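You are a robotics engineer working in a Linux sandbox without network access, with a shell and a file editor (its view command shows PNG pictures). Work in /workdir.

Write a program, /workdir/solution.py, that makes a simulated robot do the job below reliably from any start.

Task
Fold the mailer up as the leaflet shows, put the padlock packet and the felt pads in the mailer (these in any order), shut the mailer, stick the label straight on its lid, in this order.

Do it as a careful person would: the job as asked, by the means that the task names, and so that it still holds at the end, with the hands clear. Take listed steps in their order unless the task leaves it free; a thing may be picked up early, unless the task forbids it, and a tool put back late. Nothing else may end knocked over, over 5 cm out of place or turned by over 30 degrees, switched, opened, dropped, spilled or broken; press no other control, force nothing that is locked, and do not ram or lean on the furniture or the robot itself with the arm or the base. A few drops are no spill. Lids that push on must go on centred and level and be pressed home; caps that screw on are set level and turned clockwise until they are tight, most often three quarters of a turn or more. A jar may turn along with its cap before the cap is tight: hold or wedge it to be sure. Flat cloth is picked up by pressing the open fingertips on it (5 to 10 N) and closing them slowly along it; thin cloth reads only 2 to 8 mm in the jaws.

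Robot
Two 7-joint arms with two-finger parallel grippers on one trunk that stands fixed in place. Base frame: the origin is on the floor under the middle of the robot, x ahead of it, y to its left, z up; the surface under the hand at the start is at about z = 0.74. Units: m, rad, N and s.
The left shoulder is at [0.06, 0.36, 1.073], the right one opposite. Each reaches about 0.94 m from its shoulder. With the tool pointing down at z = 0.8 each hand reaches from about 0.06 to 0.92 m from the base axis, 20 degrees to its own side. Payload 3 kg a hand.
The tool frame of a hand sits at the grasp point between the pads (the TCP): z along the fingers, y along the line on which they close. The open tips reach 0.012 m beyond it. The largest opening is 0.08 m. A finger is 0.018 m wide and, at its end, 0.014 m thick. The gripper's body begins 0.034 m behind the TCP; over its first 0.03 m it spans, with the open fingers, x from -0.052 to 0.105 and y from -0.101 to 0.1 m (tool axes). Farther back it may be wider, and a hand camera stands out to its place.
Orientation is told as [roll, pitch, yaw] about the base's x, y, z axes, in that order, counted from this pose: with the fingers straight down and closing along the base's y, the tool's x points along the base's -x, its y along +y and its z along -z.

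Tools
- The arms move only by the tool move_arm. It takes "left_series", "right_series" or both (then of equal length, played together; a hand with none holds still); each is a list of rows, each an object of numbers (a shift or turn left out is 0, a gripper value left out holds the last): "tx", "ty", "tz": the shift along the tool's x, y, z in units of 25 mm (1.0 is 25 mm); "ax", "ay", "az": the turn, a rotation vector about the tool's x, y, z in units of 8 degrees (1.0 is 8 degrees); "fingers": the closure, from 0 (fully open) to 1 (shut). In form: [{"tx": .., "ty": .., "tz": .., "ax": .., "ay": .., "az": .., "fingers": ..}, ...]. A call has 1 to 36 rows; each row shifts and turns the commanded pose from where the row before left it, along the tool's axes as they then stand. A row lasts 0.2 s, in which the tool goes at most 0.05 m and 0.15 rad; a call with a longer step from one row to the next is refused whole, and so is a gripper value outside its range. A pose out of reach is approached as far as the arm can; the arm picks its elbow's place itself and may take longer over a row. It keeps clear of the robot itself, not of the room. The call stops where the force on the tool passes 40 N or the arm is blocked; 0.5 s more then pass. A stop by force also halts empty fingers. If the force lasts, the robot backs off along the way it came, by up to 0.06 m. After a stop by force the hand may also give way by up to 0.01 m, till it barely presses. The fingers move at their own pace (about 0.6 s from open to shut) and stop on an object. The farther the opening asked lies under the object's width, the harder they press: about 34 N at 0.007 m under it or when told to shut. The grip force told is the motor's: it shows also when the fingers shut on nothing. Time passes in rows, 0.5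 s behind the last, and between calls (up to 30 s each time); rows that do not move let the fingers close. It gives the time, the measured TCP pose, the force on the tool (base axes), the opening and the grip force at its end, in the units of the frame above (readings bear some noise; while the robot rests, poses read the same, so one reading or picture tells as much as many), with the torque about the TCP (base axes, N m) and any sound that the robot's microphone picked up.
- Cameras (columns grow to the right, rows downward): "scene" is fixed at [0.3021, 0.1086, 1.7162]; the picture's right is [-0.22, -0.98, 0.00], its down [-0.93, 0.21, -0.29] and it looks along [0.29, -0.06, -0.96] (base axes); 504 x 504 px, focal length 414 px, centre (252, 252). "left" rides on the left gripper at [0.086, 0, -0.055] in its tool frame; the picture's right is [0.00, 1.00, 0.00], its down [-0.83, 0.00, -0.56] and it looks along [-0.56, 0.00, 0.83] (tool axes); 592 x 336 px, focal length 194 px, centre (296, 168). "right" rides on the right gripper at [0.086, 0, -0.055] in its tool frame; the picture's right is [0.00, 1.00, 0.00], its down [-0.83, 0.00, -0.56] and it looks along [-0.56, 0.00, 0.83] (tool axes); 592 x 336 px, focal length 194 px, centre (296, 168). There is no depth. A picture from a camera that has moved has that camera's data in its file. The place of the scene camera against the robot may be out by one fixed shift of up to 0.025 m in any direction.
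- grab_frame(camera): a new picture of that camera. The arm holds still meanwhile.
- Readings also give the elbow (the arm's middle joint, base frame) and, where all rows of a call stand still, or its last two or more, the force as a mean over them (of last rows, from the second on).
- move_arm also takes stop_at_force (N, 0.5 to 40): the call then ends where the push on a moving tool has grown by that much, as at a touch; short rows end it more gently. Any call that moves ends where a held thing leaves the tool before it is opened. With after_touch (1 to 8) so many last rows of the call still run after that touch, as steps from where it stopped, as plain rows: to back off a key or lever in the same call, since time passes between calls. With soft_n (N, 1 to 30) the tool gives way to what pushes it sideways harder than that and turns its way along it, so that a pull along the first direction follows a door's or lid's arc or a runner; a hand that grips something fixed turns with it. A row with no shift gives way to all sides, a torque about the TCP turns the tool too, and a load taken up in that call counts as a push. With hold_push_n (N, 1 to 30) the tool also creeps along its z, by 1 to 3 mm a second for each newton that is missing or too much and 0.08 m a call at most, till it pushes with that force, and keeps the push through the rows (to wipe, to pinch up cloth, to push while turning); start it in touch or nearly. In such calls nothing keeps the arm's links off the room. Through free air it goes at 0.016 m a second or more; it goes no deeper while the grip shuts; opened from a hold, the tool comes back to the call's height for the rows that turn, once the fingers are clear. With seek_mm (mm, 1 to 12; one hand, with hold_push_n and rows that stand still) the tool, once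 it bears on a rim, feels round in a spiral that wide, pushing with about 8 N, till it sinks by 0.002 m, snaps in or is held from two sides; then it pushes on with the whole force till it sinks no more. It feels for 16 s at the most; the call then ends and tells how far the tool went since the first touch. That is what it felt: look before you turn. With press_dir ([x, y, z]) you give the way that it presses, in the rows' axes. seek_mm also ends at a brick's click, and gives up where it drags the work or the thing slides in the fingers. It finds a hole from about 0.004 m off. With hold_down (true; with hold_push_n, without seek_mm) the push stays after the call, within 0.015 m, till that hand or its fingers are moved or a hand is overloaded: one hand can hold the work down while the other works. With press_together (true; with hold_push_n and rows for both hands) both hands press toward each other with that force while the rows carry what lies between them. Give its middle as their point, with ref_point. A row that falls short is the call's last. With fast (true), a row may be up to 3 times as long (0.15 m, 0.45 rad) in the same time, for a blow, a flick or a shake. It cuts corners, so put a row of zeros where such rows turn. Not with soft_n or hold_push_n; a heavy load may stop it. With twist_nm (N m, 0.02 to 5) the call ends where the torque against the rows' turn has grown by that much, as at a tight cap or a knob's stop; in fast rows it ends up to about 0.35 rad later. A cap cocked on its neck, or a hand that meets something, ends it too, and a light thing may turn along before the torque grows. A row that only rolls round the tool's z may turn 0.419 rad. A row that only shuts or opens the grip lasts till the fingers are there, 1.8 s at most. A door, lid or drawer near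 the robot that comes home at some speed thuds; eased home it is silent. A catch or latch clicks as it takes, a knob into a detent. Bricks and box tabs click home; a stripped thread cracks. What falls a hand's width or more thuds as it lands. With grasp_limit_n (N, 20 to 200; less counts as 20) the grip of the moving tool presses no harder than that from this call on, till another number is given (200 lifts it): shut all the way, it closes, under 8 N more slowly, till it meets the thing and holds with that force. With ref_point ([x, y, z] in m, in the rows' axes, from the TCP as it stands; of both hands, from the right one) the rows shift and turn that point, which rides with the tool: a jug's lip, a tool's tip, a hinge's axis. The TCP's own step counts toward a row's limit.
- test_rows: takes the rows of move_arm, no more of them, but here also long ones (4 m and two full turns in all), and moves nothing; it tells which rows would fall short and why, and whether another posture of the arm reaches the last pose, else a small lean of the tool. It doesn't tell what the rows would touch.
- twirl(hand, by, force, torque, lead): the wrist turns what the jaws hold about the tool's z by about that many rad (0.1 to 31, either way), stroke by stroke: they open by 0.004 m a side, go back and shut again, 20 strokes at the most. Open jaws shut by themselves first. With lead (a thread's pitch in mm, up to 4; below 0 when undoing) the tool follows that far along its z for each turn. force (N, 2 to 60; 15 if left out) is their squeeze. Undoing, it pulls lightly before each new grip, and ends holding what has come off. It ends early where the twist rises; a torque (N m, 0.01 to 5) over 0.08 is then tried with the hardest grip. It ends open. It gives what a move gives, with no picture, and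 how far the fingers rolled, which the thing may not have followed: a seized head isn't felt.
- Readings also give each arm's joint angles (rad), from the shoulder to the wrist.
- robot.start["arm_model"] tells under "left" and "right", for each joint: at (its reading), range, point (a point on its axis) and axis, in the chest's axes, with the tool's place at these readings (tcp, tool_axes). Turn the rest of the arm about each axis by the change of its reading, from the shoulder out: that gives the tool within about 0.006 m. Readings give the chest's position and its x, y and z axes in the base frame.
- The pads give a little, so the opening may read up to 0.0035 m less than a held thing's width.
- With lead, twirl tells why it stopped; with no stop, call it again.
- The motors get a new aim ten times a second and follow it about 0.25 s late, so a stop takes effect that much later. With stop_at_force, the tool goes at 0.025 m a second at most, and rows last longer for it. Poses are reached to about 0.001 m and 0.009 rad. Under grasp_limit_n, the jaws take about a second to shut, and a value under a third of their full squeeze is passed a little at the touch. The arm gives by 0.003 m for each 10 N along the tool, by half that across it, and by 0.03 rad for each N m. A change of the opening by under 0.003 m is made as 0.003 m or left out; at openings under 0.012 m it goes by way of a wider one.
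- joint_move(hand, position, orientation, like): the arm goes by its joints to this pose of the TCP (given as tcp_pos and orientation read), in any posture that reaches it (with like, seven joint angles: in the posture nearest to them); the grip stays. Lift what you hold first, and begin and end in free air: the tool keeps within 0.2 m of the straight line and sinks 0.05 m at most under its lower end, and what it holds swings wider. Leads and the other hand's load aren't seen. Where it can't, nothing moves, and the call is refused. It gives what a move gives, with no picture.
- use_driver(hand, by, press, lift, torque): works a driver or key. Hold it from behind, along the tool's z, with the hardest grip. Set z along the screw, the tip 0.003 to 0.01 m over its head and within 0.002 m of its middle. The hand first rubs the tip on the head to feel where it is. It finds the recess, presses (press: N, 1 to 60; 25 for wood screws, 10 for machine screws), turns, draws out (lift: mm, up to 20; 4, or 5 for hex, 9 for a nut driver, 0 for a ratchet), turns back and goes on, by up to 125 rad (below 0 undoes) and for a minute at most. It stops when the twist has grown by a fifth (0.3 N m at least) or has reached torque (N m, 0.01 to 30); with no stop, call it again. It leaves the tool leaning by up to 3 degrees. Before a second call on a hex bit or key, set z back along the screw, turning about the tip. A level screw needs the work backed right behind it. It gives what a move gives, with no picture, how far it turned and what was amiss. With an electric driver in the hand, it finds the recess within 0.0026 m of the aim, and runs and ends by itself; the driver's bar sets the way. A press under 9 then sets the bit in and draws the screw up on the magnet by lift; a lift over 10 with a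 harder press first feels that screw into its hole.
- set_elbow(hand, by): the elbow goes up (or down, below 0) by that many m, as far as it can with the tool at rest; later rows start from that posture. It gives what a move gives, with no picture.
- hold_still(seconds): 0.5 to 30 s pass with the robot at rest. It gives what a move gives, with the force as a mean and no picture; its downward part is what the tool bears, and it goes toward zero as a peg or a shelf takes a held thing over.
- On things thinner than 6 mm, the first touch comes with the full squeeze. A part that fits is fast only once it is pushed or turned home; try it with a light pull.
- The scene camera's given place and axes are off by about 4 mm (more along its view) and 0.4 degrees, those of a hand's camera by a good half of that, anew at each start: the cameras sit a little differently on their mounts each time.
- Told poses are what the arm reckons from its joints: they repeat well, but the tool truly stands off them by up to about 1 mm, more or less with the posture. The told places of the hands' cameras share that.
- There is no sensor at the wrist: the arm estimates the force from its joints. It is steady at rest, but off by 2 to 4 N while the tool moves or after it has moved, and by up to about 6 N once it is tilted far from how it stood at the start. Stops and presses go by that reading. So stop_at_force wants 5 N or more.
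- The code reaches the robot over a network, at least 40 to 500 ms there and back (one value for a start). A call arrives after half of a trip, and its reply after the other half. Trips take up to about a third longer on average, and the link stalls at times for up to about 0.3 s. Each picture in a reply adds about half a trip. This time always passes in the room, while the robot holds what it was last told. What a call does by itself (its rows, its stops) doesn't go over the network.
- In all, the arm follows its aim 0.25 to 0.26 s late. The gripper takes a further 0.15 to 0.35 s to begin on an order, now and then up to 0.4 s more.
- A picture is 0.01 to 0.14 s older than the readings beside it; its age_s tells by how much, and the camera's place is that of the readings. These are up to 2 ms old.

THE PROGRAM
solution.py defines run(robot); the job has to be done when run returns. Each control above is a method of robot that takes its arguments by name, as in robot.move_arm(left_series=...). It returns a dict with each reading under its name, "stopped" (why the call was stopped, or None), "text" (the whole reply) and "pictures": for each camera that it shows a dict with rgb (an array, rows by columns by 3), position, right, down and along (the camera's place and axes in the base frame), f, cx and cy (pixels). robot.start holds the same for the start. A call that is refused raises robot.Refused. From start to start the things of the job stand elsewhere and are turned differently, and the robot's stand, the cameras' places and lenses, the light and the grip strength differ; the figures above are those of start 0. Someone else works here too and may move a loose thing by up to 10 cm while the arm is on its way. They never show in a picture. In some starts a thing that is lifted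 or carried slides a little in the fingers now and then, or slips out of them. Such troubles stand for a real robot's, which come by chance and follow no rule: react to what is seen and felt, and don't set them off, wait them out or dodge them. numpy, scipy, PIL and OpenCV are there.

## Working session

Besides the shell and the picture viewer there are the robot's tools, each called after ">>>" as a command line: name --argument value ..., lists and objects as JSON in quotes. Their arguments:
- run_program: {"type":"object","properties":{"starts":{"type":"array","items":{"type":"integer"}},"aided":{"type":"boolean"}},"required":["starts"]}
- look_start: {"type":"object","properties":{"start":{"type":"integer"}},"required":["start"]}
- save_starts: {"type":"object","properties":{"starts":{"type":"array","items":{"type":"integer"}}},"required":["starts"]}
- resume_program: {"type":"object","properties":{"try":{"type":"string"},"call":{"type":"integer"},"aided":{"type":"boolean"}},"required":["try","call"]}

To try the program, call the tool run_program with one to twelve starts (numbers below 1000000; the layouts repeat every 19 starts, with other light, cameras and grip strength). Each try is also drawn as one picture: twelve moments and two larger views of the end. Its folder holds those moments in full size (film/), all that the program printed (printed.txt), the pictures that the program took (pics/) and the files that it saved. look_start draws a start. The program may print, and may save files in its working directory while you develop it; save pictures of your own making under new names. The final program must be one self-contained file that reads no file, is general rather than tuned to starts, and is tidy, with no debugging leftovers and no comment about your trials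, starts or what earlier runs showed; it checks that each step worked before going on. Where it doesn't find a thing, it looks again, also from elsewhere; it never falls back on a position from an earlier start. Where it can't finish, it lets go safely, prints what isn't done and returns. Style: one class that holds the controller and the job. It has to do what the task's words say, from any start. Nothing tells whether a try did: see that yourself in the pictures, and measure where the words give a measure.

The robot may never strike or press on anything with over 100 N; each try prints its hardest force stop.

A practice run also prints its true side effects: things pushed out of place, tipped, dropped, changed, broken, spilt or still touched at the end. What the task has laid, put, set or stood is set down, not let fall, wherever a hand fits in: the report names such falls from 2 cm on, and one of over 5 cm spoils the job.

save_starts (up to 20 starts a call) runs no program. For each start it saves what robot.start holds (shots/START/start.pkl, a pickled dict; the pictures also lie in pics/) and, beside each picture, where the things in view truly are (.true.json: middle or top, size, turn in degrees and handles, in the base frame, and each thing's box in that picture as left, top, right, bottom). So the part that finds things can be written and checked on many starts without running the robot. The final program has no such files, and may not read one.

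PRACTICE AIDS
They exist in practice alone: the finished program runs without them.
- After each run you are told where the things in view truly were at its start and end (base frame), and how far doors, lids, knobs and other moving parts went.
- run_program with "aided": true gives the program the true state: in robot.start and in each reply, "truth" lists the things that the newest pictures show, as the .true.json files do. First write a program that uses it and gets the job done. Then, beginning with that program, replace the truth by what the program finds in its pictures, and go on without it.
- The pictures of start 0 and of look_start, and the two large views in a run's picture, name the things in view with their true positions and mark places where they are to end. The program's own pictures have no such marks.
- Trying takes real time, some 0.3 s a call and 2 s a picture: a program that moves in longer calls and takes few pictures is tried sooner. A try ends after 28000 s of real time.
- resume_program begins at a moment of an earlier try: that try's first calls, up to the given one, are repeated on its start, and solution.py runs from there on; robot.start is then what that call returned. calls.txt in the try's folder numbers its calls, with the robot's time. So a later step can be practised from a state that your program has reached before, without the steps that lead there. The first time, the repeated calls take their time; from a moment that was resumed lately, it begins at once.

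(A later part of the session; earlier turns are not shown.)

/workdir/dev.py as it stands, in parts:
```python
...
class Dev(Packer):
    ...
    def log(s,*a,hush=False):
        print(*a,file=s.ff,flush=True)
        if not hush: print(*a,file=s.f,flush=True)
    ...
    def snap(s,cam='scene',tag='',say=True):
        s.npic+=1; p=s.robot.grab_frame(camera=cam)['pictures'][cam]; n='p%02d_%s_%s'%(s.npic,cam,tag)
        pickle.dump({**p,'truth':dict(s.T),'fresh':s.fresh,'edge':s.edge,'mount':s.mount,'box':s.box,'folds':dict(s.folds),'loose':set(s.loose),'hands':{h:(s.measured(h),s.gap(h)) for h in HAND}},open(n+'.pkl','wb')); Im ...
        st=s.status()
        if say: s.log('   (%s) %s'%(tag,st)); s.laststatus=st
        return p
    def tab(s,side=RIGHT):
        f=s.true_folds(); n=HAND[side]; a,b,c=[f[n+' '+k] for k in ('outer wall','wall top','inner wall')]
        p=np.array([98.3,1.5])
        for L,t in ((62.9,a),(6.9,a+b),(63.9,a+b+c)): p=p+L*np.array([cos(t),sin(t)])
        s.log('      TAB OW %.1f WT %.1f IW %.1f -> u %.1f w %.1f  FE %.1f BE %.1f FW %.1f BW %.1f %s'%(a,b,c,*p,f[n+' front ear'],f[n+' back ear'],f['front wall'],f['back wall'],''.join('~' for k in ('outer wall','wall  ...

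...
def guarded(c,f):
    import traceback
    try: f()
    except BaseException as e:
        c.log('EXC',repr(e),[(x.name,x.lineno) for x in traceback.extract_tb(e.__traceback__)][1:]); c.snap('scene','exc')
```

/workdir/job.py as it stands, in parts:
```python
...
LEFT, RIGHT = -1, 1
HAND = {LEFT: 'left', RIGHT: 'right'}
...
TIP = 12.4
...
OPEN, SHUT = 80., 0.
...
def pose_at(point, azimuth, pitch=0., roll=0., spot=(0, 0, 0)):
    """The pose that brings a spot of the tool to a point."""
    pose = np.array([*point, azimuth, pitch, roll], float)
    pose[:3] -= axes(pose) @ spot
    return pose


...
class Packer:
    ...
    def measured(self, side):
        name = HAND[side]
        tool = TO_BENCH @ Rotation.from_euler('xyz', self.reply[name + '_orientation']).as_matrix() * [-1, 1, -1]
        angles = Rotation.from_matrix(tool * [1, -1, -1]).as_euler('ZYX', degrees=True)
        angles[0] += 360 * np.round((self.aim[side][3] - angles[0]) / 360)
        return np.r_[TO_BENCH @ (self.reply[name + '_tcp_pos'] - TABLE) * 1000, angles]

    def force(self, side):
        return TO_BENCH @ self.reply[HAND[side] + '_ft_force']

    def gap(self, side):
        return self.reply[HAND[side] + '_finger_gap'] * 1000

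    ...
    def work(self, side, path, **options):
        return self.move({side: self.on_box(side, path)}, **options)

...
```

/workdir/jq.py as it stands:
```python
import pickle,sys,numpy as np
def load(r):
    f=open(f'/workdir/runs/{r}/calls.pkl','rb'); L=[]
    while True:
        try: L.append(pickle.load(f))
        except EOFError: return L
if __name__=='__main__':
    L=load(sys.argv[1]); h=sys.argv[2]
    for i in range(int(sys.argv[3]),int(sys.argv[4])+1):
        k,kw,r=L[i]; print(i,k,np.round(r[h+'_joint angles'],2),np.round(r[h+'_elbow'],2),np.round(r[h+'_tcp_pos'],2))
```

View /workdir/runs/045_start0/film.png

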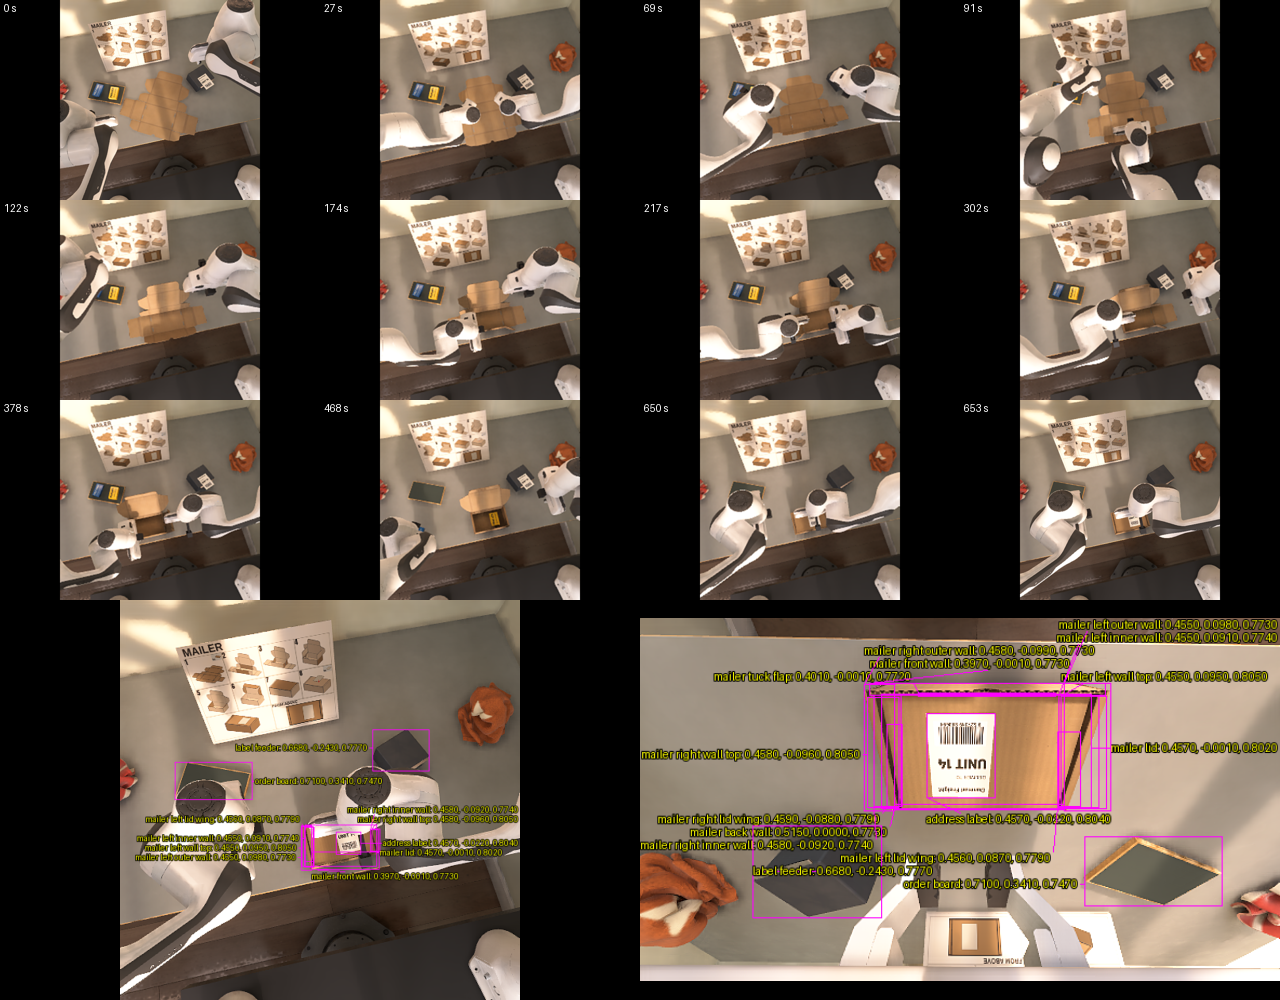

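```bash
cd /workdir && ./lg 045_start0 "." 60 220; cat runs/046_start12/log.txt | cut -c1-150
```

```text
   look@523 moved 1 share 0.73 box [ -1. 461.   0.] err [0.8 1.6 0.4] LID:-47 TF:55 | lIW=94 lWT=85 ~TF=55 ~LID=-49 rWT=86 box[-1 -2 1|-0] t0
== take_flap lIW=94 lWT=85 TF=56 LID=-48 rWT=86 box[-1 -2 1|-0] t0 #212
== stand_lid lIW=94 lWT=85 TF=44 LID=-32 rWT=86 box[0 -6 2|1] t0 #213
== stand_lid ~lIW=94 lWT=85 rWG=86 TF=56 LID=-45 rWT=86 box[1 -3 2|1] t0 #217
== fold_wing lIW=94 lWT=85 rWG=86 ~TF=57 ~LID=-45 rWT=86 box[1 -4 1|1] t0 #219
   look@955 moved 2 share 0.82 box [  0. 459.   1.] err [ 0.1  1.9 -0.3] LID:-44 rWG:87 TF:58 | lIW=94 lWT=85 rWG=86 ~TF=57 ~LID=-45 rWT=86 box[-0 -2 1|0] t0
   more like {'right lid wing': 10.0} False -1237
   look@523 moved 0 share 0.84 box [  0. 459.   1.] err [ 0.4  1.7 -0.3] LID:-44 rWG:87 TF:58 | lIW=94 lWT=85 rWG=86 ~TF=57 ~LID=-45 rWT=86 box[-0 -2 1|0] t0
== take_flap ~lIW=94 lWT=85 rWG=86 TF=58 LID=-45 rWT=86 box[-0 -1 1|0] t0 #226
== stand_lid ~lIW=94 lWT=85 rWG=86 TF=44 LID=-32 rWT=86 box[-1 -6 2|0] t0 #227
== stand_lid lIW=94 lWT=85 rWG=86 TF=56 LID=-44 rWT=86 lWG=87 box[-1 -3 1|0] t0 #231
== fold_wing lIW=94 lWT=85 rWG=86 ~TF=56 ~LID=-44 rWT=86 lWG=87 box[-1 -3 1|0] t0 #233
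   look@955 moved 2 share 0.90 box [ -0. 457.   1.] err [ 0.8  0.6 -0.1] lWG:89 LID:-43 rWG:87 TF:56 | lIW=94 lWT=85 rWG=86 ~TF=56 ~LID=-44 rWT=86 lWG=87 box[-1 -1 1|0] t0
   more like {'left lid wing': 10.0} False -1487
== fold_wings lIW=94 lWT=85 rWG=86 ~TF=56 ~LID=-44 rWT=86 lWG=87 box[-1 -1 1|0] t0 #235
== shut_lid lIW=94 lWT=85 ~rWG=89 TF=88 LID=91 rWT=86 lWG=89 box[0 -1 1|0] t0 #251
   look@999 moved 2 share 0.97 box [  1. 457.   1.] err [ 0.3  1.  -0.2] lWG:89 LID:106 rWG:85 TF:63 | lIW=94 lWT=85 rWG=89 ~TF=88 ~LID=91 rWT=86 lWG=89 box[-0 -1 1|0] t0
== close_mailer lIW=94 lWT=85 rWG=89 ~TF=88 ~LID=91 rWT=86 lWG=89 box[-0 -1 1|0] t0 #255
== pick_label lIW=94 lWT=85 rWG=89 ~TF=88 ~LID=91 rWT=86 lWG=89 add[247 204 145|20 t54] box[-0 -1 1|0] t0 #264
   look@1037 moved 0 share 0.96 box [  1. 457.   1.] err [ 0.2  1.2 -0.3]  | ~lIW=94 lWT=85 rWG=89 TF=88 LID=91 rWT=86 ~lWG=89 add[21 15 140|0 t54] box[-0 -1 1|0] t0
== lay_label ~lIW=94 lWT=85 rWG=89 TF=88 LID=91 rWT=86 lWG=89 add[21 -0 64|0 t2] box[-0 -0 1|0] t0 #273
   look@1058 moved 1 share 0.88 box [  0. 458.   1.] err [-0.5  0.7 -0. ]  | ~lIW=94 lWT=85 rWG=89 TF=88 LID=91 rWT=86 ~lWG=89 add[22 -1 64|0 t2] box[1 -1 1|0] t0
== smooth_label ~lIW=94 lWT=85 rWG=89 TF=88 LID=92 rWT=86 ~lWG=89 add[22 -1 64|0 t2] box[1 -1 1|0] t0 #287
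   () lIW=94 lWT=85 rWG=89 TF=88 LID=92 rWT=86 lWG=89 add[22 -1 64|0 t2] ~box[1 -1 1|0] t0
   squeeze gap 11.3 grip 4.4 [ 5. -0.  2.] 
      TAB OW 90.4 WT 57.9 IW 120.7 -> u 90.9 w 4.1  FE 90.0 BE 90.0 FW 89.7 BW 91.3 
   press gap 11.7 grip 4.5 [-2. -2. 28.] 
      TAB OW 90.2 WT 67.2 IW 111.9 -> u 90.9 w 3.2  FE 89.8 BE 89.8 FW 89.7 BW 91.3 
   open 7 gap 10.8 grip 12.8 [-3. -4. 26.] 
      TAB OW 90.0 WT 68.6 IW 111.4 -> u 91.9 w 3.0  FE 89.6 BE 89.6 FW 89.7 BW 91.3 
   open 10.2 gap 11.0 grip 3.2 [2. 0. 2.] 
      TAB OW 90.1 WT 67.7 IW 112.3 -> u 91.9 w 3.1  FE 89.6 BE 89.6 FW 89.7 BW 91.3 
   open 4 gap 10.3 grip 15.9 [ 1. -0.  1.] 
      TAB OW 90.3 WT 65.8 IW 114.1 -> u 91.9 w 3.3  FE 89.8 BE 89.8 FW 89.7 BW 91.4 
   open 10.2 gap 10.8 grip 2.5 [-0. -1.  3.] 
      TAB OW 90.4 WT 62.1 IW 117.6 -> u 91.9 w 3.7  FE 89.9 BE 89.9 FW 89.7 BW 91.3 
   open 0 gap 10.1 grip 26.3 [-1. -1.  5.] 
      TAB OW 90.4 WT 61.1 IW 118.5 -> u 91.8 w 3.8  FE 89.9 BE 89.9 FW 89.7 BW 91.3 
   open 7 gap 10.3 grip 11.3 [-0. -1.  4.] 
      TAB OW 90.4 WT 61.5 IW 118.2 -> u 91.9 w 3.7  FE 90.0 BE 90.0 FW 89.7 BW 91.3 
   open 10.2 gap 10.1 grip 26.2 [-0. -1.  4.] 
      TAB OW 90.4 WT 61.0 IW 118.6 -> u 91.8 w 3.8  FE 89.9 BE 89.9 FW 89.7 BW 91.3 
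```

```bash
cd /workdir && grep -E "^[0-9]+ " runs/046_start12/full.txt | tail -9 | cut -c1-260; python3 - <<'E'
from jq import load
L=load('046_start12')
for k,kw,r in L:
    if k=='move_arm' and len(kw['left_series'])<9: print([(round(x['tz'],2),round(x.get('fingers',-1),3)) for x in kw['left_series']], r['left_tcp_pos'], r['time'], r['stopped'], [l for l in r['text'].split('\n') if not l.startswith(('left_','right_','chest','time'))][:3])
E
```

```text
112 284.6 roll:12 L[-94 -8 39] F[5 -0 2] g11.3/4N {f+/lFE 2, f+/lOW 0, f+/lWT 0, f-/lIW 0}
114 287.1 roll:14 L[-94 -8 34] e[1 0 9|0] F[-2 -2 28] g11.7/4N {body/lWT 1, body/lIW 0, f+/lFE 1, f+/lOW 0, f+/lWT 0, f-/lIW 0}
116 289.7 roll:17 L[-94 -8 34] e[0 0 9|0] F[-3 -4 26] g10.8/13N {body/lWT 1, body/lIW 0, f+/lFE 1, f+/lOW 0, f+/lWT 0, f-/lIW 0}
118 292.8 roll:17 L[-94 -7 34] e[-0 1 10|0] g11.0/3N {body/lWT 1, body/lIW 1, f+/lFE 0, f+/lOW 0, f+/lWT 0, f-/lIW 1}
120 295.4 roll:17 L[-94 -7 34] e[-0 1 10|0] g10.3/16N {body/lWT 1, body/lIW 1, f+/lFE 1, f+/lOW 0, f+/lWT 0, f-/lIW 0}
122 298.7 roll:17 L[-94 -7 34] e[0 1 10|0] g10.8/2N {body/lWT 1, body/lIW 1, f+/lFE 1, f+/lOW 0, f+/lWT 0, f-/lIW 0}
124 301.3 roll:17 L[-94 -7 35] e[0 1 10|0] F[-1 -1 5] g10.1/26N {body/lWT 1, body/lIW 1, f+/lFE 1, f+/lOW 0, f+/lWT 0, f-/lIW 0}
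126 303.6 roll:17 L[-94 -7 35] e[0 1 10|0] F[-0 -1 4] g10.3/11N {body/lWT 1, body/lIW 1, f+/lFE 1, f+/lOW 0, f+/lWT 0, f-/lIW 0}
128 305.8 roll:17 L[-94 -7 35] e[0 1 10|0] F[-0 -1 4] g10.1/26N {body/lWT 1, body/lIW 1, f+/lFE 1, f+/lOW 0, f+/lWT 0, f-/lIW 0}
[(-0.03, 0.65), (-0.02, 0.65), (0.03, 0.873), (0.03, 0.873), (0.0, 0.873), (0.0, 0.873), (0.0, 0.873), (0.0, 0.873)] [0.4412, 0.0423, 0.7794] 284.6 None ["left joints allow a turn about the tool's z of: [5.061, -0.524]"]
[(0.1, -1), (0.1, -1), (0.1, -1), (0.1, -1), (0.1, -1), (0.1, -1)] [0.4412, 0.0422, 0.7738] 287.1 None ["left joints allow a turn about the tool's z of: [5.061, -0.524]"]
[(0.0, 0.912), (0.0, 0.912), (0.0, 0.912), (0.0, 0.912), (0.0, 0.912)] [0.4413, 0.0427, 0.7737] 289.7 None ["left joints allow a turn about the tool's z of: [5.061, -0.524]"]
[(0.0, 0.873), (0.0, 0.873), (0.0, 0.873), (0.0, 0.873), (0.0, 0.873)] [0.4416, 0.0428, 0.7741] 292.8 None ["left joints allow a turn about the tool's z of: [5.061, -0.524]"]
[(0.0, 0.95), (0.0, 0.95), (0.0, 0.95), (0.0, 0.95), (0.0, 0.95)] [0.4416, 0.0428, 0.7743] 295.4 None ["left joints allow a turn about the tool's z of: [5.061, -0.524]"]
[(0.0, 0.873), (0.0, 0.873), (0.0, 0.873), (0.0, 0.873), (0.0, 0.873)] [0.4417, 0.0426, 0.7745] 298.7 None ["left joints allow a turn about the tool's z of: [5.061, -0.524]"]
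[(0.0, 1.0), (0.0, 1.0), (0.0, 1.0), (0.0, 1.0), (0.0, 1.0)] [0.4417, 0.0427, 0.7746] 301.3 None ["left joints allow a turn about the tool's z of: [5.061, -0.524]"]
[(0.0, 0.912), (0.0, 0.912), (0.0, 0.912), (0.0, 0.912), (0.0, 0.912)] [0.4416, 0.0427, 0.7746] 303.6 None ["left joints allow a turn about the tool's z of: [5.061, -0.524]"]
[(0.0, 0.873), (0.0, 0.873), (0.0, 0.873), (0.0, 0.873), (0.0, 0.873)] [0.4417, 0.0427, 0.7746] 305.8 None ["left joints allow a turn about the tool's z of: [5.061, -0.524]"]
```

```bash
cd /workdir && ./lg 045_start0 "== fold_wings" 60 250 full
```

```text
== fold_wings lIW=94 lWT=85 rWG=86 ~TF=56 ~LID=-44 rWT=86 lWG=87 box[-1 -1 1|0] t0 #235
236 551.8 close_mailer:993 L[-108 -0 78] g59.8 {f+/lOW 2, f+/lWT 2, f-/lOW 2, f-/lWT 2}
 >> lIW=94 lWT=85 rWG=86 TF=56 LID=-44 ~rWT=86 lWG=87 box[-1 -1 1|0] t0
237 552.9 close_mailer:994 L[-108 -0 74] g59.8 {f+/lOW 1, f+/lWT 1, f-/lOW 1, f-/lWT 1}
238 553.9 close_mailer:994 L[-108 -0 74] e[-0 -0 3|0] F[-2 -1 10] g59.8 {f+/lOW 1, f+/lWT 0, f-/lOW 1, f-/lWT 0}
239 555.0 close_mailer:994 L[-109 -0 73] e[-0 -0 5|0] F[-2 -2 14] g59.8 {f+/lOW 1, f+/lWT 0, f-/lOW 1, f-/lWT 0}
240 555.9 close_mailer:994 L[-109 -0 73] e[-0 -0 7|0] F[-4 -2 19] g59.8 {f+/lOW 1, f+/lWT 0, f-/lOW 1, f-/lWT 0}
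241 559.2 shut_lid:980 R[-9 189 171] g69.8 {f+/TF 2}
242 564.1 shut_lid:981 R[-10 -13 146] g69.8 {f+/TF 0}
 >> lIW=94 lWT=85 rWG=88 TF=69 LID=45 ~rWT=86 lWG=89 box[0 -1 1|0] t0
243 567.4 shut_lid:982 R[-10 -33 120] e[-0 -2 2|0] g32.9 {f+/TF 0, f-/LID 2}
 >> lIW=94 lWT=85 rWG=88 TF=113 LID=55 rWT=86 lWG=89 box[0 -1 1|0] t0
244 570.4 shut_lid:983 R[-10 -44 97] g38.3/3N {f+/TF 0, f-/LID 1}
 >> lIW=94 lWT=85 rWG=88 TF=104 LID=68 rWT=86 lWG=89 box[0 -1 1|0] t0
245 572.5 shut_lid:984 R[-11 -58 100] F[-2 3 1] g70.0 {f-/LID 0}
 >> lIW=94 lWT=85 rWG=89 TF=103 LID=70 rWT=86 lWG=89 box[0 -1 1|0] t0
246 574.9 shut_lid:985 R[-10 -62 74] g69.8 {f-/LID 0}
 >> lIW=94 lWT=85 rWG=89 TF=91 LID=88 ~rWT=86 lWG=89 box[0 -1 1|0] t0
247 576.0 shut_lid:986 R[-10 -63 71] g69.8 {f-/LID 0}
 >> lIW=94 lWT=85 rWG=89 TF=89 LID=90 ~rWT=86 lWG=89 box[0 -1 1|0] t0
248 577.1 shut_lid:986 R[-10 -63 69] e[-0 -0 2|0] g69.8 {f-/LID 0}
 >> lIW=94 lWT=85 rWG=89 TF=88 LID=91 ~rWT=86 lWG=89 box[0 -1 1|0] t0
249 578.2 shut_lid:986 R[-10 -63 69] e[-0 -0 4|0] F[1 0 9] g69.8 {f-/LID 0}
250 579.1 shut_lid:986 R[-10 -63 69] e[-0 -0 5|1] F[2 0 12] g69.8 {f-/LID 0}
251 580.8 shut_lid:987 R[-9 -63 171] g69.8
 >> lIW=94 lWT=85 ~rWG=89 TF=88 LID=91 rWT=86 lWG=89 box[0 -1 1|0] t0
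== shut_lid lIW=94 lWT=85 ~rWG=89 TF=88 LID=91 rWT=86 lWG=89 box[0 -1 1|0] t0 #251
252 582.3 close_mailer:997 L[-108 -0 130] g59.8
 >> lIW=94 lWT=85 ~rWG=89 TF=88 LID=91 rWT=86 lWG=89 box[1 -1 1|0] t0
253 584.6 close_mailer:998 L[-231 20 240] g59.8 R[230 20 240] g69.8
 >> lIW=94 lWT=85 rWG=89 ~TF=88 ~LID=91 rWT=86 lWG=89 box[1 -1 1|0] t0
   look@999 moved 2 share 0.97 box [  1. 457.   1.] err [ 0.3  1.  -0.2] lWG:89 LID:106 rWG:85 TF:63 | lIW=94 lWT=85 rWG=89 ~TF=88 ~LID=91 rWT=86 lWG=89 box[-0 -1 1|0] t0
== close_mailer lIW=94 lWT=85 rWG=89 ~TF=88 ~LID=91 rWT=86 lWG=89 box[-0 -1 1|0] t0 #255
256 586.5 find_label:1014 R[229 19 280] g69.8
 >> lIW=94 lWT=85 rWG=89 ~TF=88 ~LID=91 rWT=86 lWG=89 add[259 170 75|21 t0] box[-0 -1 1|0] t0
258 592.1 find_label:1014 R[337 249 210] g69.8
 >> lIW=94 lWT=85 ~rWG=89 TF=88 LID=91 ~rWT=86 lWG=89 add[259 170 75|21 t0] box[-0 -1 1|0] t0
260 593.6 pick_label:1026 R[337 249 280] g69.8
 >> lIW=94 lWT=85 ~rWG=89 TF=88 LID=91 ~rWT=86 lWG=89 add[259 170 75|21 t0] box[-0 -1 1|0] t0
262 599.1 pick_label:1027 R[275 121 82] g28.4
 >> ~lIW=94 lWT=85 rWG=89 ~TF=88 ~LID=91 rWT=86 lWG=89 add[259 170 75|21 t0] box[-0 -1 1|0] t0
263 603.4 pick_label:1028 R[269 141 95]
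 >> lIW=94 lWT=85 rWG=89 ~TF=88 ~LID=91 rWT=86 lWG=89 add[257 173 87|20 t5] box[-0 -1 1|0] t0
264 607.9 pick_label:1029 R[253 184 174]
 >> lIW=94 lWT=85 rWG=89 ~TF=88 ~LID=91 rWT=86 lWG=89 add[247 204 145|20 t54] box[-0 -1 1|0] t0
== pick_label lIW=94 lWT=85 rWG=89 ~TF=88 ~LID=91 rWT=86 lWG=89 add[247 204 145|20 t54] box[-0 -1 1|0] t0 #264
265 611.2 lay_label:1036 R[20 -6 170]
 >> ~lIW=94 lWT=85 rWG=89 TF=88 LID=91 rWT=86 ~lWG=89 add[22 16 140|-1 t54] box[-0 -1 1|0] t0
   look@1037 moved 0 share 0.96 box [  1. 457.   1.] err [ 0.2  1.2 -0.3]  | ~lIW=94 lWT=85 rWG=89 TF=88 LID=91 rWT=86 ~lWG=89 add[21 15 140|0 t54] box[-0 -1 1|0] t0
267 612.5 lay_label:1038 R[20 -7 141]
 >> ~lIW=94 lWT=85 rWG=89 TF=88 LID=91 rWT=86 ~lWG=89 add[21 15 110|0 t55] box[-0 -1 1|0] t0
268 616.6 lay_label:1039 R[20 -30 87]
 >> ~lIW=94 lWT=85 rWG=89 TF=88 LID=91 rWT=86 ~lWG=89 add[21 4 78|0 t5] box[-0 -1 1|0] t0
269 621.3 lay_label:1041 L[19 42 90]
 >> ~lIW=94 lWT=85 rWG=89 TF=88 LID=91 rWT=86 ~lWG=89 add[21 5 78|0 t5] box[-0 -0 1|0] t0
270 623.8 lay_label:1042 L[20 28 80] e[0 1 4|0] F[-0 -2 13] {f+/LID 1, f-/LID 1}
 >> ~lIW=94 ~lWT=85 rWG=89 TF=88 LID=91 rWT=86 lWG=89 add[21 5 78|0 t9] box[-0 -0 1|0] t0
271 627.3 lay_label:1043 R[20 -56 92] g10.3
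 >> ~lIW=94 ~lWT=85 rWG=89 TF=88 LID=91 rWT=86 lWG=89 add[21 -0 66|0 t5] box[-0 -0 1|0] t0
272 628.4 lay_label:1044 R[20 -89 137] g10.3
```

```bash
cd /workdir && cat > solution.py <<'E'
import sys; sys.path.insert(0,'/workdir')
from dev import *
def roll(c,side):
    def fingers(inner, height, opening, roll=0.):
        return pose_at((inner, -8, height), -90, 0, roll, spot=(0, opening / 2, TIP)), opening
    def T(tag):
        k='click' in c.reply['text']
        c.log('  ',tag,'gap %.1f grip %.1f'%(c.gap(side),c.reply[HAND[side]+'_grip_force']),c.force(side).round(0),'w %.1f'%c.measured(side)[2],'CLICK' if k else ''); c.snap(say=False); c.tab(side)
        return k
    c.work(side, [fingers(175, 135, OPEN), fingers(150, 100, OPEN)])
    c.work(side, [fingers(110, 100, OPEN), fingers(80, 92, OPEN), fingers(58, 78, OPEN)], step=10.)
    c.work(side, [fingers(48, 64, OPEN), fingers(46, 55, 70), fingers(48, 45, 56), fingers(52, 35, 50), fingers(60, 26, 42)], step=5.)
    for o in (9.4,8,10.5):
        c.work(side, [fingers(75, 26, 28, 6), fingers(90.5, 26, o, 6)], step=5., wait=0.8); T('squeeze %s'%o)
        for h in (18,15,13,11,9.5,8.5):
            c.work(side,[fingers(90.5, h, o, 6)[0]],step=1.5)
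            if T('press %s'%h): return
        c.work(side, [fingers(84, 12, 24, 6)], step=5., wait=0.4)
        c.work(side, [fingers(80, 26, 28, 6)], step=5.)
def run(robot):
    c=Dev(robot,resume=('044_start12',108)); c.quiet=True
    guarded(c,lambda: roll(c,LEFT))
E
```

```text
(no output)
```

>>> resume_program --try "044_start12" --call 108 --aided true

```text
start 12: the program ran to its end; ended at 330 s after 51 calls; force stops 0; side effects: order flap is still touched; order left inner is still touched; picture: runs/047_start12/film.png
truly, at the start (base frame, m): mailer middle [0.459, -0.032, 0.741], turned -75.0 degrees; padlock packet middle [0.526, 0.414, 0.765], turned -158.0 degrees; mailer inside top [0.463, -0.031, 0.743], turned -75.0 degrees; felt pads middle [0.557, 0.319, 0.763], turned -167.0 degrees; address label middle [0.538, -0.323, 0.815], turned -119.0 degrees; order board middle [0.541, 0.366, 0.747], turned -162.0 degrees; mailer left inner wall middle [0.406, 0.16, 0.741], turned to 0.0 degrees (shut 90.0, open 0.0); label feeder middle [0.573, -0.342, 0.777], turned -119.0 degrees; mailer left wall top middle [0.415, 0.127, 0.741], turned to 0.0 degrees (shut 90.0, open 0.0); mailer right inner wall middle [0.512, -0.224, 0.741], turned to 0.0 degrees (shut 90.0, open 0.0); mailer right wall top middle [0.503, -0.191, 0.741], turned to 0.0 degrees (shut 90.0, open 0.0); mailer left back ear middle [0.513, 0.108, 0.741], turned to 0.0 degrees (shut 90.0, open 0.0); mailer left outer wall middle [0.424, 0.093, 0.741], turned to -0.0 degrees (shut 90.0, open 0.0); mailer right back ear middle [0.577, -0.125, 0.741], turned to 0.0 degrees (shut 90.0, open 0.0); mailer right outer wall middle [0.493, -0.157, 0.741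], turned to -0.0 degrees (shut 90.0, open 0.0); mailer right lid wing middle [0.662, -0.091, 0.741], turned to 0.0 degrees (shut 90.0, open 0.0)
truly, at the end (base frame, m): mailer middle [0.454, -0.052, 0.741], turned -90.0 degrees; padlock packet middle [0.526, 0.414, 0.765], turned -158.0 degrees; mailer inside top [0.458, -0.052, 0.743], turned -90.0 degrees; felt pads middle [0.557, 0.319, 0.763], turned -167.0 degrees; address label middle [0.538, -0.323, 0.815], turned -119.0 degrees; mailer left inner wall middle [0.453, 0.04, 0.776], turned to 109.5 degrees (shut 90.0, open 0.0); mailer left wall top middle [0.453, 0.043, 0.806], turned to 69.4 degrees (shut 90.0, open 0.0); mailer left back ear middle [0.486, 0.044, 0.771], turned to 89.6 degrees (shut 90.0, open 0.0); mailer tuck flap middle [0.532, -0.051, 0.946], turned to 5.4 degrees (shut 90.0, open 0.0); mailer lid middle [0.521, -0.051, 0.861], turned to -10.7 degrees (shut 90.0, open 0.0); mailer front wall middle [0.394, -0.052, 0.773], turned to 89.7 degrees (shut 90.0, open 0.0); mailer left lid wing middle [0.52, 0.059, 0.862], turned to 0.0 degrees (shut 90.0, open 0.0); mailer right lid wing middle [0.521, -0.162, 0.862], turned to 0.2 degrees (shut 90.0, open 0.0); mailer back wall middle [0.512, -0.051, 0.773], turned to 91.3 degrees (shut 90.0, open 0.0); mailer right back ear middle [0.512, -0.173, 0.772], turned to -0.7 degrees (shut 90.0, open 0.0); mailer right front ear middle [0.382, -0.17, 0.772], turned to -27.7 degrees (shut 90.0, open 0.0)
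truly, parts that move: mailer left inner wall turns from 90 (shut) to 0 (open) degrees: 0 at the start, 0 to 120.9 on the way, 109.5 at the end; mailer left wall top turns from 90 (shut) to 0 (open) degrees: 0 at the start, 0 to 70.9 on the way, 69.4 at the end; mailer right inner wall turns from 90 (shut) to 0 (open) degrees: 0 at the start, 0 to 0 on the way, 0 at the end; mailer right wall top turns from 90 (shut) to 0 (open) degrees: 0 at the start, 0 to 0 on the way, 0 at the end; mailer left back ear turns from 90 (shut) to 0 (open) degrees: 0 at the start, 0 to 90 on the way, 89.6 at the end; mailer left outer wall turns from 90 (shut) to 0 (open) degrees: -0 at the start, -0 to 90.4 on the way, 89.9 at the end; mailer right back ear turns from 90 (shut) to 0 (open) degrees: 0 at the start, -0.7 to 0 on the way, -0.7 at the end; mailer right outer wall turns from 90 (shut) to 0 (open) degrees: -0 at the start, -0 to 0.4 on the way, 0.4 at the end
```

```bash
cd /workdir && grep -vE "^[0-9]+ |^        " runs/047_start12/log.txt | paste - - | sed -E 's/ +/ /g; s/FE.*//' | cut -c1-150
```

```text
 squeeze 9.4 gap 11.0 grip 4.9 [ 5. -1. 2.] w 39.4 	 TAB OW 90.4 WT 58.0 IW 120.7 -> u 91.0 w 4.1 
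 press 18 gap 10.8 grip 2.7 [ 4. -1. 11.] w 34.6 	 TAB OW 90.4 WT 60.9 IW 118.7 -> u 91.8 w 3.8 
 press 15 gap 11.0 grip 3.5 [ 1. -2. 17.] w 34.3 	 TAB OW 90.1 WT 66.6 IW 113.2 -> u 91.7 w 3.2 
 press 13 gap 11.3 grip 4.7 [-0. -3. 23.] w 34.0 	 TAB OW 90.0 WT 68.6 IW 111.2 -> u 91.7 w 3.0 
 press 11 gap 11.5 grip 5.2 [-2. -4. 28.] w 33.9 	 TAB OW 90.0 WT 69.4 IW 110.1 -> u 91.3 w 2.9 
 press 9.5 gap 11.3 grip 4.5 [-3. -4. 31.] w 33.8 	 TAB OW 89.9 WT 70.0 IW 109.7 -> u 91.5 w 2.9 
 press 8.5 gap 11.5 grip 4.7 [-4. -4. 34.] w 33.8 	 TAB OW 89.9 WT 70.4 IW 109.3 -> u 91.5 w 2.8 
 squeeze 8 gap 10.3 grip 9.0 [2. 2. 0.] w 39.4 	 TAB OW 90.4 WT 61.0 IW 118.7 -> u 91.9 w 3.8 
 press 18 gap 10.6 grip 9.2 [-0. 0. 12.] w 35.7 	 TAB OW 90.4 WT 61.2 IW 118.4 -> u 91.8 w 3.8 
 press 15 gap 10.6 grip 9.1 [-1. -0. 17.] w 34.7 	 TAB OW 90.4 WT 62.4 IW 117.3 -> u 91.8 w 3.7 
 press 13 gap 10.8 grip 9.7 [-2. -1. 22.] w 34.4 	 TAB OW 90.3 WT 65.3 IW 114.5 -> u 91.8 w 3.3 
 press 11 gap 10.8 grip 10.3 [-4. -2. 28.] w 34.2 	 TAB OW 90.2 WT 66.4 IW 113.5 -> u 91.9 w 3.2 
 press 9.5 gap 10.8 grip 9.7 [-5. -2. 31.] w 34.0 	 TAB OW 90.1 WT 67.5 IW 112.4 -> u 91.8 w 3.1 
 press 8.5 gap 10.8 grip 9.7 [-6. -3. 33.] w 33.9 	 TAB OW 90.0 WT 68.7 IW 111.3 -> u 91.9 w 3.0 
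 squeeze 10.5 gap 10.8 grip 1.7 [ 4. 0. -0.] w 39.8 	 TAB OW 90.4 WT 60.7 IW 118.9 -> u 91.8 w 3.8 
 press 18 gap 11.3 grip 2.4 [-1. -2. 10.] w 34.5 	 TAB OW 90.2 WT 64.6 IW 115.2 -> u 91.8 w 3.4 
 press 15 gap 11.5 grip 4.1 [-2. -3. 15.] w 34.1 	 TAB OW 90.1 WT 67.4 IW 111.9 -> u 91.1 w 3.1 
 press 13 gap 11.5 grip 3.7 [-2. -2. 20.] w 33.9 	 TAB OW 90.0 WT 69.0 IW 110.4 -> u 91.2 w 3.0 
 press 11 gap 11.7 grip 4.8 [-3. -4. 25.] w 33.7 	 TAB OW 89.9 WT 70.0 IW 109.2 -> u 90.9 w 2.9 
 press 9.5 gap 12.0 grip 4.2 [-4. -4. 29.] w 33.7 	 TAB OW 89.9 WT 70.5 IW 108.5 -> u 90.7 w 2.8 
 press 8.5 gap 12.0 grip 5.1 [-6. -4. 32.] w 33.6 	 TAB OW 89.9 WT 70.9 IW 108.1 -> u 90.7 w 2.8 
```

```bash
cd /workdir && grep -h -B3 -A1 "heard: click" runs/044_start{0,14,9}/full.txt runs/04[23]*/full.txt | sed -E 's/\{[^}]*\}//; s/~?[lr](FE|BE|OW)=(89|90) //g; s/~?(LID|TF|rFE|rBE)=[-0-9]+ //g' | cut -c1-170 | head -70
```

```text
        lIW=121 lWT=58 FW=90 BW=91 box[0 2 2|1] t0
113 275.0 roll_inner_w:813 L[-94 -8 40] F[-2 -2 4] g11.2/4N 
        lIW=120 lWT=58 FW=90 BW=91 box[0 2 2|1] t0
114 277.7 roll_inner_w:814 L[-94 -8 33] e[-0 0 9|1] F[-4 -3 24] g11.7/9N  | heard: click, click
        lIW=96 lWT=84 FW=90 BW=91 box[0 2 2|1] t0
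--
        lIW=94 lWT=85 FW=90 ~BW=90 rWT=69 rIW=109 box[-2 -1 1|0] t0
158 393.2 roll_inner_w:813 R[94 -8 39] g10.8/6N 
        lIW=94 lWT=85 FW=90 ~BW=90 rWT=70 rIW=110 box[-2 -1 1|0] t0
159 395.3 roll_inner_w:814 R[93 -8 32] e[-0 -0 9|0] F[5 -1 21] g11.0/6N  | heard: click, click
        lIW=94 lWT=85 FW=90 ~BW=90 rWT=84 rIW=97 box[-2 -1 1|0] t0
--
        lIW=105 lWT=57 BW=89 FW=90 box[-3 1 2|-0] t0
117 288.9 roll_inner_w:813 L[-95 -8 39] g10.4/9N 
        lIW=120 lWT=60 BW=89 FW=90 box[0 2 2|-0] t0
118 291.9 roll_inner_w:814 L[-94 -7 33] e[0 1 9|0] F[-6 -4 25] g11.6/7N  | heard: click, click
        lIW=100 lWT=80 BW=89 FW=90 box[0 2 2|-0] t0
--
        lIW=98 lWT=81 rWT=79 rIW=86 BW=90 FW=90 box[-0 0 2|0] t0
162 409.0 roll_inner_w:813 R[94 -8 41] e[-0 -0 2|0] F[0 -1 5] g11.4/7N 
        lIW=98 lWT=81 rWT=69 rIW=110 BW=90 FW=90 box[-0 0 1|0] t0
163 411.1 roll_inner_w:814 R[94 -8 32] e[-0 0 9|1] F[6 -4 23] g11.0/6N  | heard: click, click
        lIW=98 lWT=81 rWT=90 rIW=90 BW=90 FW=90 box[-0 0 1|0] t0
--
        FW=90 BW=91 lIW=119 lWT=61 box[1 7 2|1] t0
126 313.3 roll_inner_w:814 L[-94 -7 34] e[-0 1 10|1] F[-6 -3 27] g11.3/13N 
        FW=90 BW=91 lIW=109 lWT=71 box[1 8 2|1] t0
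127 314.7 roll_inner_w:816 L[-94 -7 32] e[1 1 7|0] F[2 -1 15] g24.2  | heard: click, click
        FW=90 BW=91 lIW=96 lWT=84 box[1 8 2|1] t0
--
        lIW=114 lWT=66 FW=90 BW=84 box[-1 -2 2|1] t0
118 267.3 roll_inner_w:763 R[41 91 214] F[7 3 6] g2.7/34N 
        lIW=114 lWT=66 FW=90 BW=84 box[-2 -2 2|0] t0
119 269.0 roll_inner_w:763 L[-96 -7 33] e[-2 1 9|1] F[-14 -5 31] g12.2/10N  | heard: click, click
        lIW=98 lWT=82 FW=90 BW=84 box[-1 -2 2|1] t0
--
        lIW=87 lWT=92 ~rWG=98 FW=90 ~BW=87 rWT=99 rIW=43 box[-2 -1 2|0] t0
154 361.4 roll_inner_w:762 R[92 -8 42] e[-2 -0 3|0] F[-5 -2 6] g12.8/12N 
        lIW=87 lWT=92 ~rWG=98 FW=90 ~BW=87 rWT=69 rIW=108 box[-2 -1 1|0] t0
155 363.5 roll_inner_w:763 R[93 -8 32] e[-1 0 9|0] F[2 -2 20] g11.0/6N  | heard: click, click
        lIW=87 lWT=92 ~rWG=98 FW=90 ~BW=87 rWT=85 rIW=95 box[-2 -1 1|0] t0
```

```bash
cd /workdir && for r in 044_start0 044_start14; do echo "## $r"; awk '/== fold_ears/{n++} n==2' runs/$r/full.txt | head -24 | sed -E 's/~?l(FE|BE|OW|IW|WT)=[0-9]+ //g; s/~?(LID|TF|FW|BW)=[-0-9]+ //g' | cut -c1-200; done; sed -n '/def raise_side/,/def bend_lid/p' job_old5.py | head -5
```

```text
## 044_start0
== fold_ears rBE=92 rFE=87 box[-2 -1 2|0] t0: call 145, t=358
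146 361.9 raise_side_w:796 L[-74 -59 67] e[2 -0 -1|0] g2.9/35N R[270 -35 110]
        ~rBE=92 rFE=87 box[-4 -1 27|0] t9
147 363.5 raise_side_w:798 R[218 -35 61] F[4 2 -0]
        ~rBE=92 rWT=4 rOW=6 rIW=3 rFE=87 box[-5 -1 26|0] t9
148 365.0 raise_side_w:799 L[-64 -59 52] e[2 -0 1|0] g2.9/34N {f+/FW 0, f-/FW 0} R[194 -35 93] {f+/rIW 0, f-/rIW 0}
        ~rBE=92 rWT=8 rOW=40 rIW=7 rFE=87 box[-1 -1 2|0] t0
149 371.9 raise_side_w:801 R[60 -36 71] {f+/rIW 0, f-/rIW 0}
        rBE=92 rWT=98 rOW=90 rIW=10 rFE=90 box[-2 -1 2|0] t0
150 373.8 raise_side_w:802 R[142 -36 138]
        ~rBE=92 rWT=54 rOW=49 rFE=87 box[-2 -1 1|0] t0
== raise_side_wall ~rBE=92 rWT=54 rOW=49 rFE=87 box[-2 -1 1|0] t0: call 150, t=374
151 377.5 roll_inner_w:808 R[190 -8 112]
        rBE=92 rWT=54 rOW=49 rFE=87 box[-2 -1 2|0] t0
152 380.4 roll_inner_w:809 R[98 -9 91] {f+/rIW 0}
        rBE=92 rWT=75 rOW=89 rIW=4 rFE=90 box[-2 -1 2|0] t0
153 384.1 roll_inner_w:810 R[80 -8 39] g42.1 {f+/rIW 0}
        rBE=90 rWT=99 rOW=90 rIW=42 rFE=90 box[-2 0 2|0] t0
154 386.4 roll_inner_w:813 R[94 -8 42] e[-1 -0 3|0] F[-1 1 6] g11.5/9N {f+/rIW 0, f-/rFE 2, f-/rOW 0, f-/rWT 0}
        rBE=90 rWT=69 rOW=90 rIW=110 rFE=90 box[-1 -1 1|0] t0
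155 388.5 roll_inner_w:814 R[94 -8 34] e[-1 0 10|0] F[4 -2 25] g11.5/8N {body/rWT 1, body/rIW 1, f+/rIW 0, f-/rFE 2, f-/rOW 0, f-/rWT 0}
156 389.8 roll_inner_w:816 R[93 -8 34] e[-1 0 8|1] F[2 -1 19] g24.5 {body/rWT 1, body/rIW 1}
157 391.1 roll_inner_w:819 R[93 -8 40] g28.4
        rBE=90 rWT=69 rOW=90 rIW=109 rFE=90 box[-2 -1 1|0] t0
## 044_start14
== fold_ears rBE=93 rFE=87 box[-1 0 2|0] t0: call 149, t=372
150 375.7 raise_side_w:796 L[-76 -60 66] g2.8/22N R[270 -35 110]
        ~rBE=93 rFE=87 box[-5 -1 23|0] t7
151 377.4 raise_side_w:798 R[218 -35 61] F[6 1 1]
        rBE=93 rWT=7 rIW=7 rOW=8 rFE=87 box[-8 0 21|0] t6
152 378.9 raise_side_w:799 L[-67 -59 54] e[-0 0 3|1] F[-5 0 12] g2.8/22N {f+/FW 0, f-/FW 0} R[194 -35 94] {f+/rIW 0, f-/rIW 0}
        rBE=93 rWT=11 rIW=10 rOW=37 rFE=87 box[-3 1 2|0] t0
153 385.9 raise_side_w:801 R[59 -36 71] F[0 2 6] {f+/rIW 0, f-/rIW 0}
        rBE=93 rWT=99 rIW=10 rOW=90 rFE=90 box[-2 1 2|0] t0
154 387.8 raise_side_w:802 R[141 -35 137]
        rBE=92 rWT=55 rOW=50 rFE=87 box[-2 1 2|0] t0
== raise_side_wall rBE=92 rWT=55 rOW=50 rFE=87 box[-2 1 2|0] t0: call 154, t=388
155 391.7 roll_inner_w:808 R[189 -8 112]
156 394.8 roll_inner_w:809 R[98 -8 90] {f+/rIW 0}
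        rBE=92 rWT=77 rIW=4 rOW=88 rFE=89 box[-2 1 2|0] t0
157 398.6 roll_inner_w:810 R[81 -8 38] F[-1 3 3] g42.0 {f+/rIW 0}
        rBE=91 rWT=98 rIW=45 rOW=89 rFE=90 box[-2 1 2|0] t0
158 400.9 roll_inner_w:813 R[91 -9 42] e[-3 -1 3|1] F[-6 -1 7] g18.0/16N {f+/rIW 0, f-/rOW 0, f-/rWT 0}
        rBE=90 rWT=80 rIW=89 rOW=89 rFE=90 box[-0 0 1|0] t0
159 403.1 roll_inner_w:814 R[90 -8 37] e[-4 -0 13|1] F[-2 -4 32] g18.4/17N {f+/rIW 0, f-/rFE 2, f-/rOW 0, f-/rWT 0}
        rBE=90 rWT=76 rIW=93 rOW=90 rFE=90 box[-0 0 1|0] t0
160 404.4 roll_inner_w:816 R[93 -8 33] e[-2 -0 7|1] F[-3 -2 18] g26.6/4N {body/rWT 0, body/rIW 1, f+/rIW 0}
        rBE=90 rWT=80 rIW=88 rOW=89 rFE=90 box[-0 0 1|0] t0
161 406.3 roll_inner_w:819 R[92 -8 40] g29.4 {f+/rIW 0}
    def raise_side_wall(self, side):
        def tilted(angle):
            return swung(shifted(hold, w=1.5), placed(pose_at((160, 0, 0), 0), self.box, holder)[:3],
                         (-sin(self.box[2]), cos(self.box[2]), 0), holder * angle)
```

```bash
cd /workdir && sed -i 's/k,kw,r=L\[i\]; print/k,kw,r=L[i]\n        if h+"_elbow" in r: print/' jq.py && python3 jq.py 044_start8 left 107 118; python3 jq.py 044_start14 left 94 98; grep -h -B2 -A3 "out of reach" runs/04[2-4]*/full.txt | grep -A3 -B2 bend_front | cut -c1-250 | head; python3 - <<'E'
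from jq import load
r=load('044_start8')[0][2]['arm_model']['left']['range']; print(r)
E
```

```text
107 move_arm [-0.93  1.34  1.17  2.31 -1.52  0.71 -0.3 ] [0.31 0.57 1.12] [0.49 0.09 0.79]
108 move_arm [-0.62  1.26  1.26  2.36 -1.74  1.09  1.32] [0.36 0.48 1.15] [0.41 0.02 0.79]
109 move_arm [-0.9   1.2   1.36  2.54 -1.71  0.97  0.81] [0.31 0.55 1.17] [0.4  0.07 0.83]
110 move_arm [-0.93  1.2   1.27  2.5  -1.86  1.09  1.64] [0.3  0.56 1.17] [0.46 0.13 0.79]
111 move_arm [-0.71  1.25  1.28  2.4  -1.84  1.17  1.74] [0.34 0.5  1.15] [0.44 0.06 0.79]
112 move_arm [-0.88  1.2   1.28  2.52 -1.87  1.13  1.72] [0.31 0.54 1.16] [0.43 0.11 0.79]
113 move_arm [-0.91  1.31  1.3   2.58 -1.38  1.2   1.55] [0.31 0.56 1.13] [0.32 0.11 0.79]
114 move_arm [-0.75  1.35  1.3   2.34 -1.32  1.24  1.48] [0.34 0.51 1.12] [0.38 0.07 0.79]
115 move_arm [-0.96  1.29  1.43  2.45 -1.22  1.3   1.38] [0.3  0.57 1.15] [0.39 0.12 0.84]
116 move_arm [-1.41  1.29  1.54  2.82 -1.61  1.14  0.61] [0.19 0.65 1.16] [0.37 0.18 0.87]
117 move_arm [-1.41  1.29  1.54  2.82 -1.61  1.14  0.61] [0.19 0.65 1.16] [0.37 0.18 0.87]
118 move_arm [-1.41  1.29  1.54  2.82 -1.61  1.14  0.61] [0.19 0.65 1.16] [0.37 0.18 0.87]
94 move_arm [-0.73  1.4   1.32  2.23 -1.32  1.31  1.41] [0.35 0.51 1.11] [0.42 0.06 0.79]
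95 move_arm [-0.92  1.34  1.44  2.33 -1.23  1.37  1.32] [0.31 0.56 1.13] [0.43 0.12 0.84]
96 move_arm [-1.58  1.41  1.35  2.71 -1.48  0.95 -0.54] [0.14 0.68 1.1 ] [0.41 0.22 0.85]
97 move_arm [-1.34  1.41  1.2   2.62 -1.65  0.82 -0.37] [0.21 0.65 1.1 ] [0.42 0.17 0.8 ]
98 move_arm [-1.33  1.43  1.27  2.63 -1.6   0.83 -0.34] [0.21 0.65 1.09] [0.41 0.14 0.83]
25  39.1 crease_walls:536 L[-120 -86 70]
         box[0 -0 1|-0] t0
26  41.4 bend_front_c:637 L[-45 -140 18] | left hand out of reach, : row 8 (row 8: the arm would meet the robot's body; short by 0.019 m and 0.0 rad)
         box[-1 -0 1|-0] t0
27  47.9 bend_front_c:637 L[-45 -84 56] F[-0 -4 -2] {f+/FW 0, f-/FW 0}
        FW=76 box[-1 2 1|-1] t0
--
   look@574 moved 1 share 0.87 box [ 39. 308.  -0.] err [-1.1 -0.5 -0.2]  |  box[1 0 1|0] t0
25  38.6 crease_walls:576 L[-120 -85 69]
26  40.8 bend_front_c:636 L[-44 -139 18] | left hand out of reach, : row 8 (row 8: the arm would meet the robot's body; short by 0.019 m and 0.0 rad)
[[-2.86234, 2.86234], [-1.72788, 1.72788], [-2.86234, 2.86234], [0.10472, 3.03687], [-2.86234, 2.86234], [-0.57596, 3.12414], [-3.64774, 2.07694]]
```

```bash
cd /workdir && cat t3.py | head -70; ls shots | tr '\n' ' '
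```

```text
from fake import *
import sys,warnings; warnings.filterwarnings('ignore')
from t7 import layout,EDGE,things,b
import job
STAGES=os.environ.get('ST','wspcl')
class D(Dry):
    def look(s,*a,**k):
        if 'lid' in k.get('unsure',()): s.folds['lid']=90
        return 0
    def holds_card(s,side): return True
    def looks_more_like(s,f): return False
    def bear(s,side,f): s.move({side:[shifted(s.aim[side],w=-3)]}); return True
    def picture(s,side): return None
    def gap(s,side): return 46.
    def feel(s,side,depth): s.move({side:[shifted(s.aim[side],w=-min(depth,27))]})
    def lay_packet(s,n,a): Packer.lay_packet(s,n,a); return True
    def watch(s,h):
        for k,Q in dev.hand_parts(s.robot.pose(h),s.robot.g[h]*1000).items():
            for n,O,H in (('feeder',s.around[RIGHT],78),('board',s.around[LEFT],37)):
                Q_=Q[Q[:,2]<H+1]
                if len(Q_):
                    d=np.linalg.norm(Q_[::3,None,:2]-O[None],axis=2).min()
                    if d<8 and not (s.card==2 and n=='board' and k[0]=='f'): s.near[h[0]+':'+k+'/'+n]=min(s.near.get(h[0]+':'+k+'/'+n,99),d)
        if s.card:
            for c in dev.clearance(s.robot.pose(h),s.robot.g[h]*1000,panel_frames(s.box,s.folds),4):
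                k,d=c.split(); k=h[0]+':'+k
                if (k[2]!='f' or s.card>1) and float(d)<2: s.near[k]=min(s.near.get(k,99),float(d))
    def move(s,paths,**kw): Packer.move(s,paths,**kw)
    def play(s,goals,step,options):
        paths=goals[0]; s.robot.watch=s.watch; s.near={}; s.robot.reset(); n=Packer.play(s,goals,step,options); w=s.robot.worst; o=''
        for h in paths:
            if w[HAND[h]][0]<0.06: o+=' %s:q%d'%(HAND[h][0],w[HAND[h]][1])
        if w['arms'][0]<8: o+=' arms %.0f %s/%s'%w['arms']
        if w['short']>1: o+=' SHORT %.0f'%w['short']
        if w['jump']>.6: o+=' jump'
        o+=''.join(' %s %.0f'%kv for kv in s.near.items())
        if o: s.out.append(dev.where()+o)
        return n
def one(s):
    c=D(Fake()); c.folds={}; c.out=[]; c.box,F_,B=layout(s); c.around={LEFT:B,RIGHT:F_}; c.edge=EDGE[s]; T=things(s); c.card=0
    def ft(p,name,sup,near,reach):
        if reach==80: return np.r_[near[:2],0],0
        t=T['address label' if name=='label' else name]; return np.r_[b(t['centre'])[:2],(t['yaw']+(90 if name=='label' else 0)+90)%180-90],0
    job.find_thing=ft
    if 'w' in STAGES:
        for h in HAND: c.swing(h,ABOVE_CORNER)
        c.fold_walls()
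    else:
        c.box=np.array([40,c.edge+97,0.]); c.folds={'back wall':75,'lid':-13,'front wall':90}
        c.swing(LEFT,(250,20,250,10,0,0)); c.swing(RIGHT,(170,70,260,90,0,0))
    if 's' in STAGES: c.fold_left_side(); c.fold_right_side()
    else:
        c.drag_clear(LEFT, 0, {LEFT: [(235, -140, 190)], RIGHT: [(230, -30, 30), (141, -60, 130)]}); c.out=[]
        c.folds={k:90. for k in PANELS if 'wall' in k or 'ear' in k}; c.folds['lid']=-50; c.folds['tuck flap']=57
    c.out.append('place:0 %s'%c.box[:2])
    c.card=2
    if 'p' in STAGES: c.pack()
    c.card=0
    if 'c' in STAGES: c.close_mailer()
    else:
        c.folds={k:90. for k in PANELS if k!='base'}
        for h in HAND: c.swing(h,ASIDE)
    c.card=1
    if 'l' in STAGES: c.stick_label()
    return c.out+['time:9999 %.0f'%c.reply['time']]
if __name__=='__main__':
    from multiprocessing import Pool
    S=list(map(int,sys.argv[1:])) or range(19)
    with Pool(2) as p: R=p.map(one,S)
    by={}
0 1 10 11 12 13 14 15 16 17 18 2 3 4 5 6 7 8 9 
```

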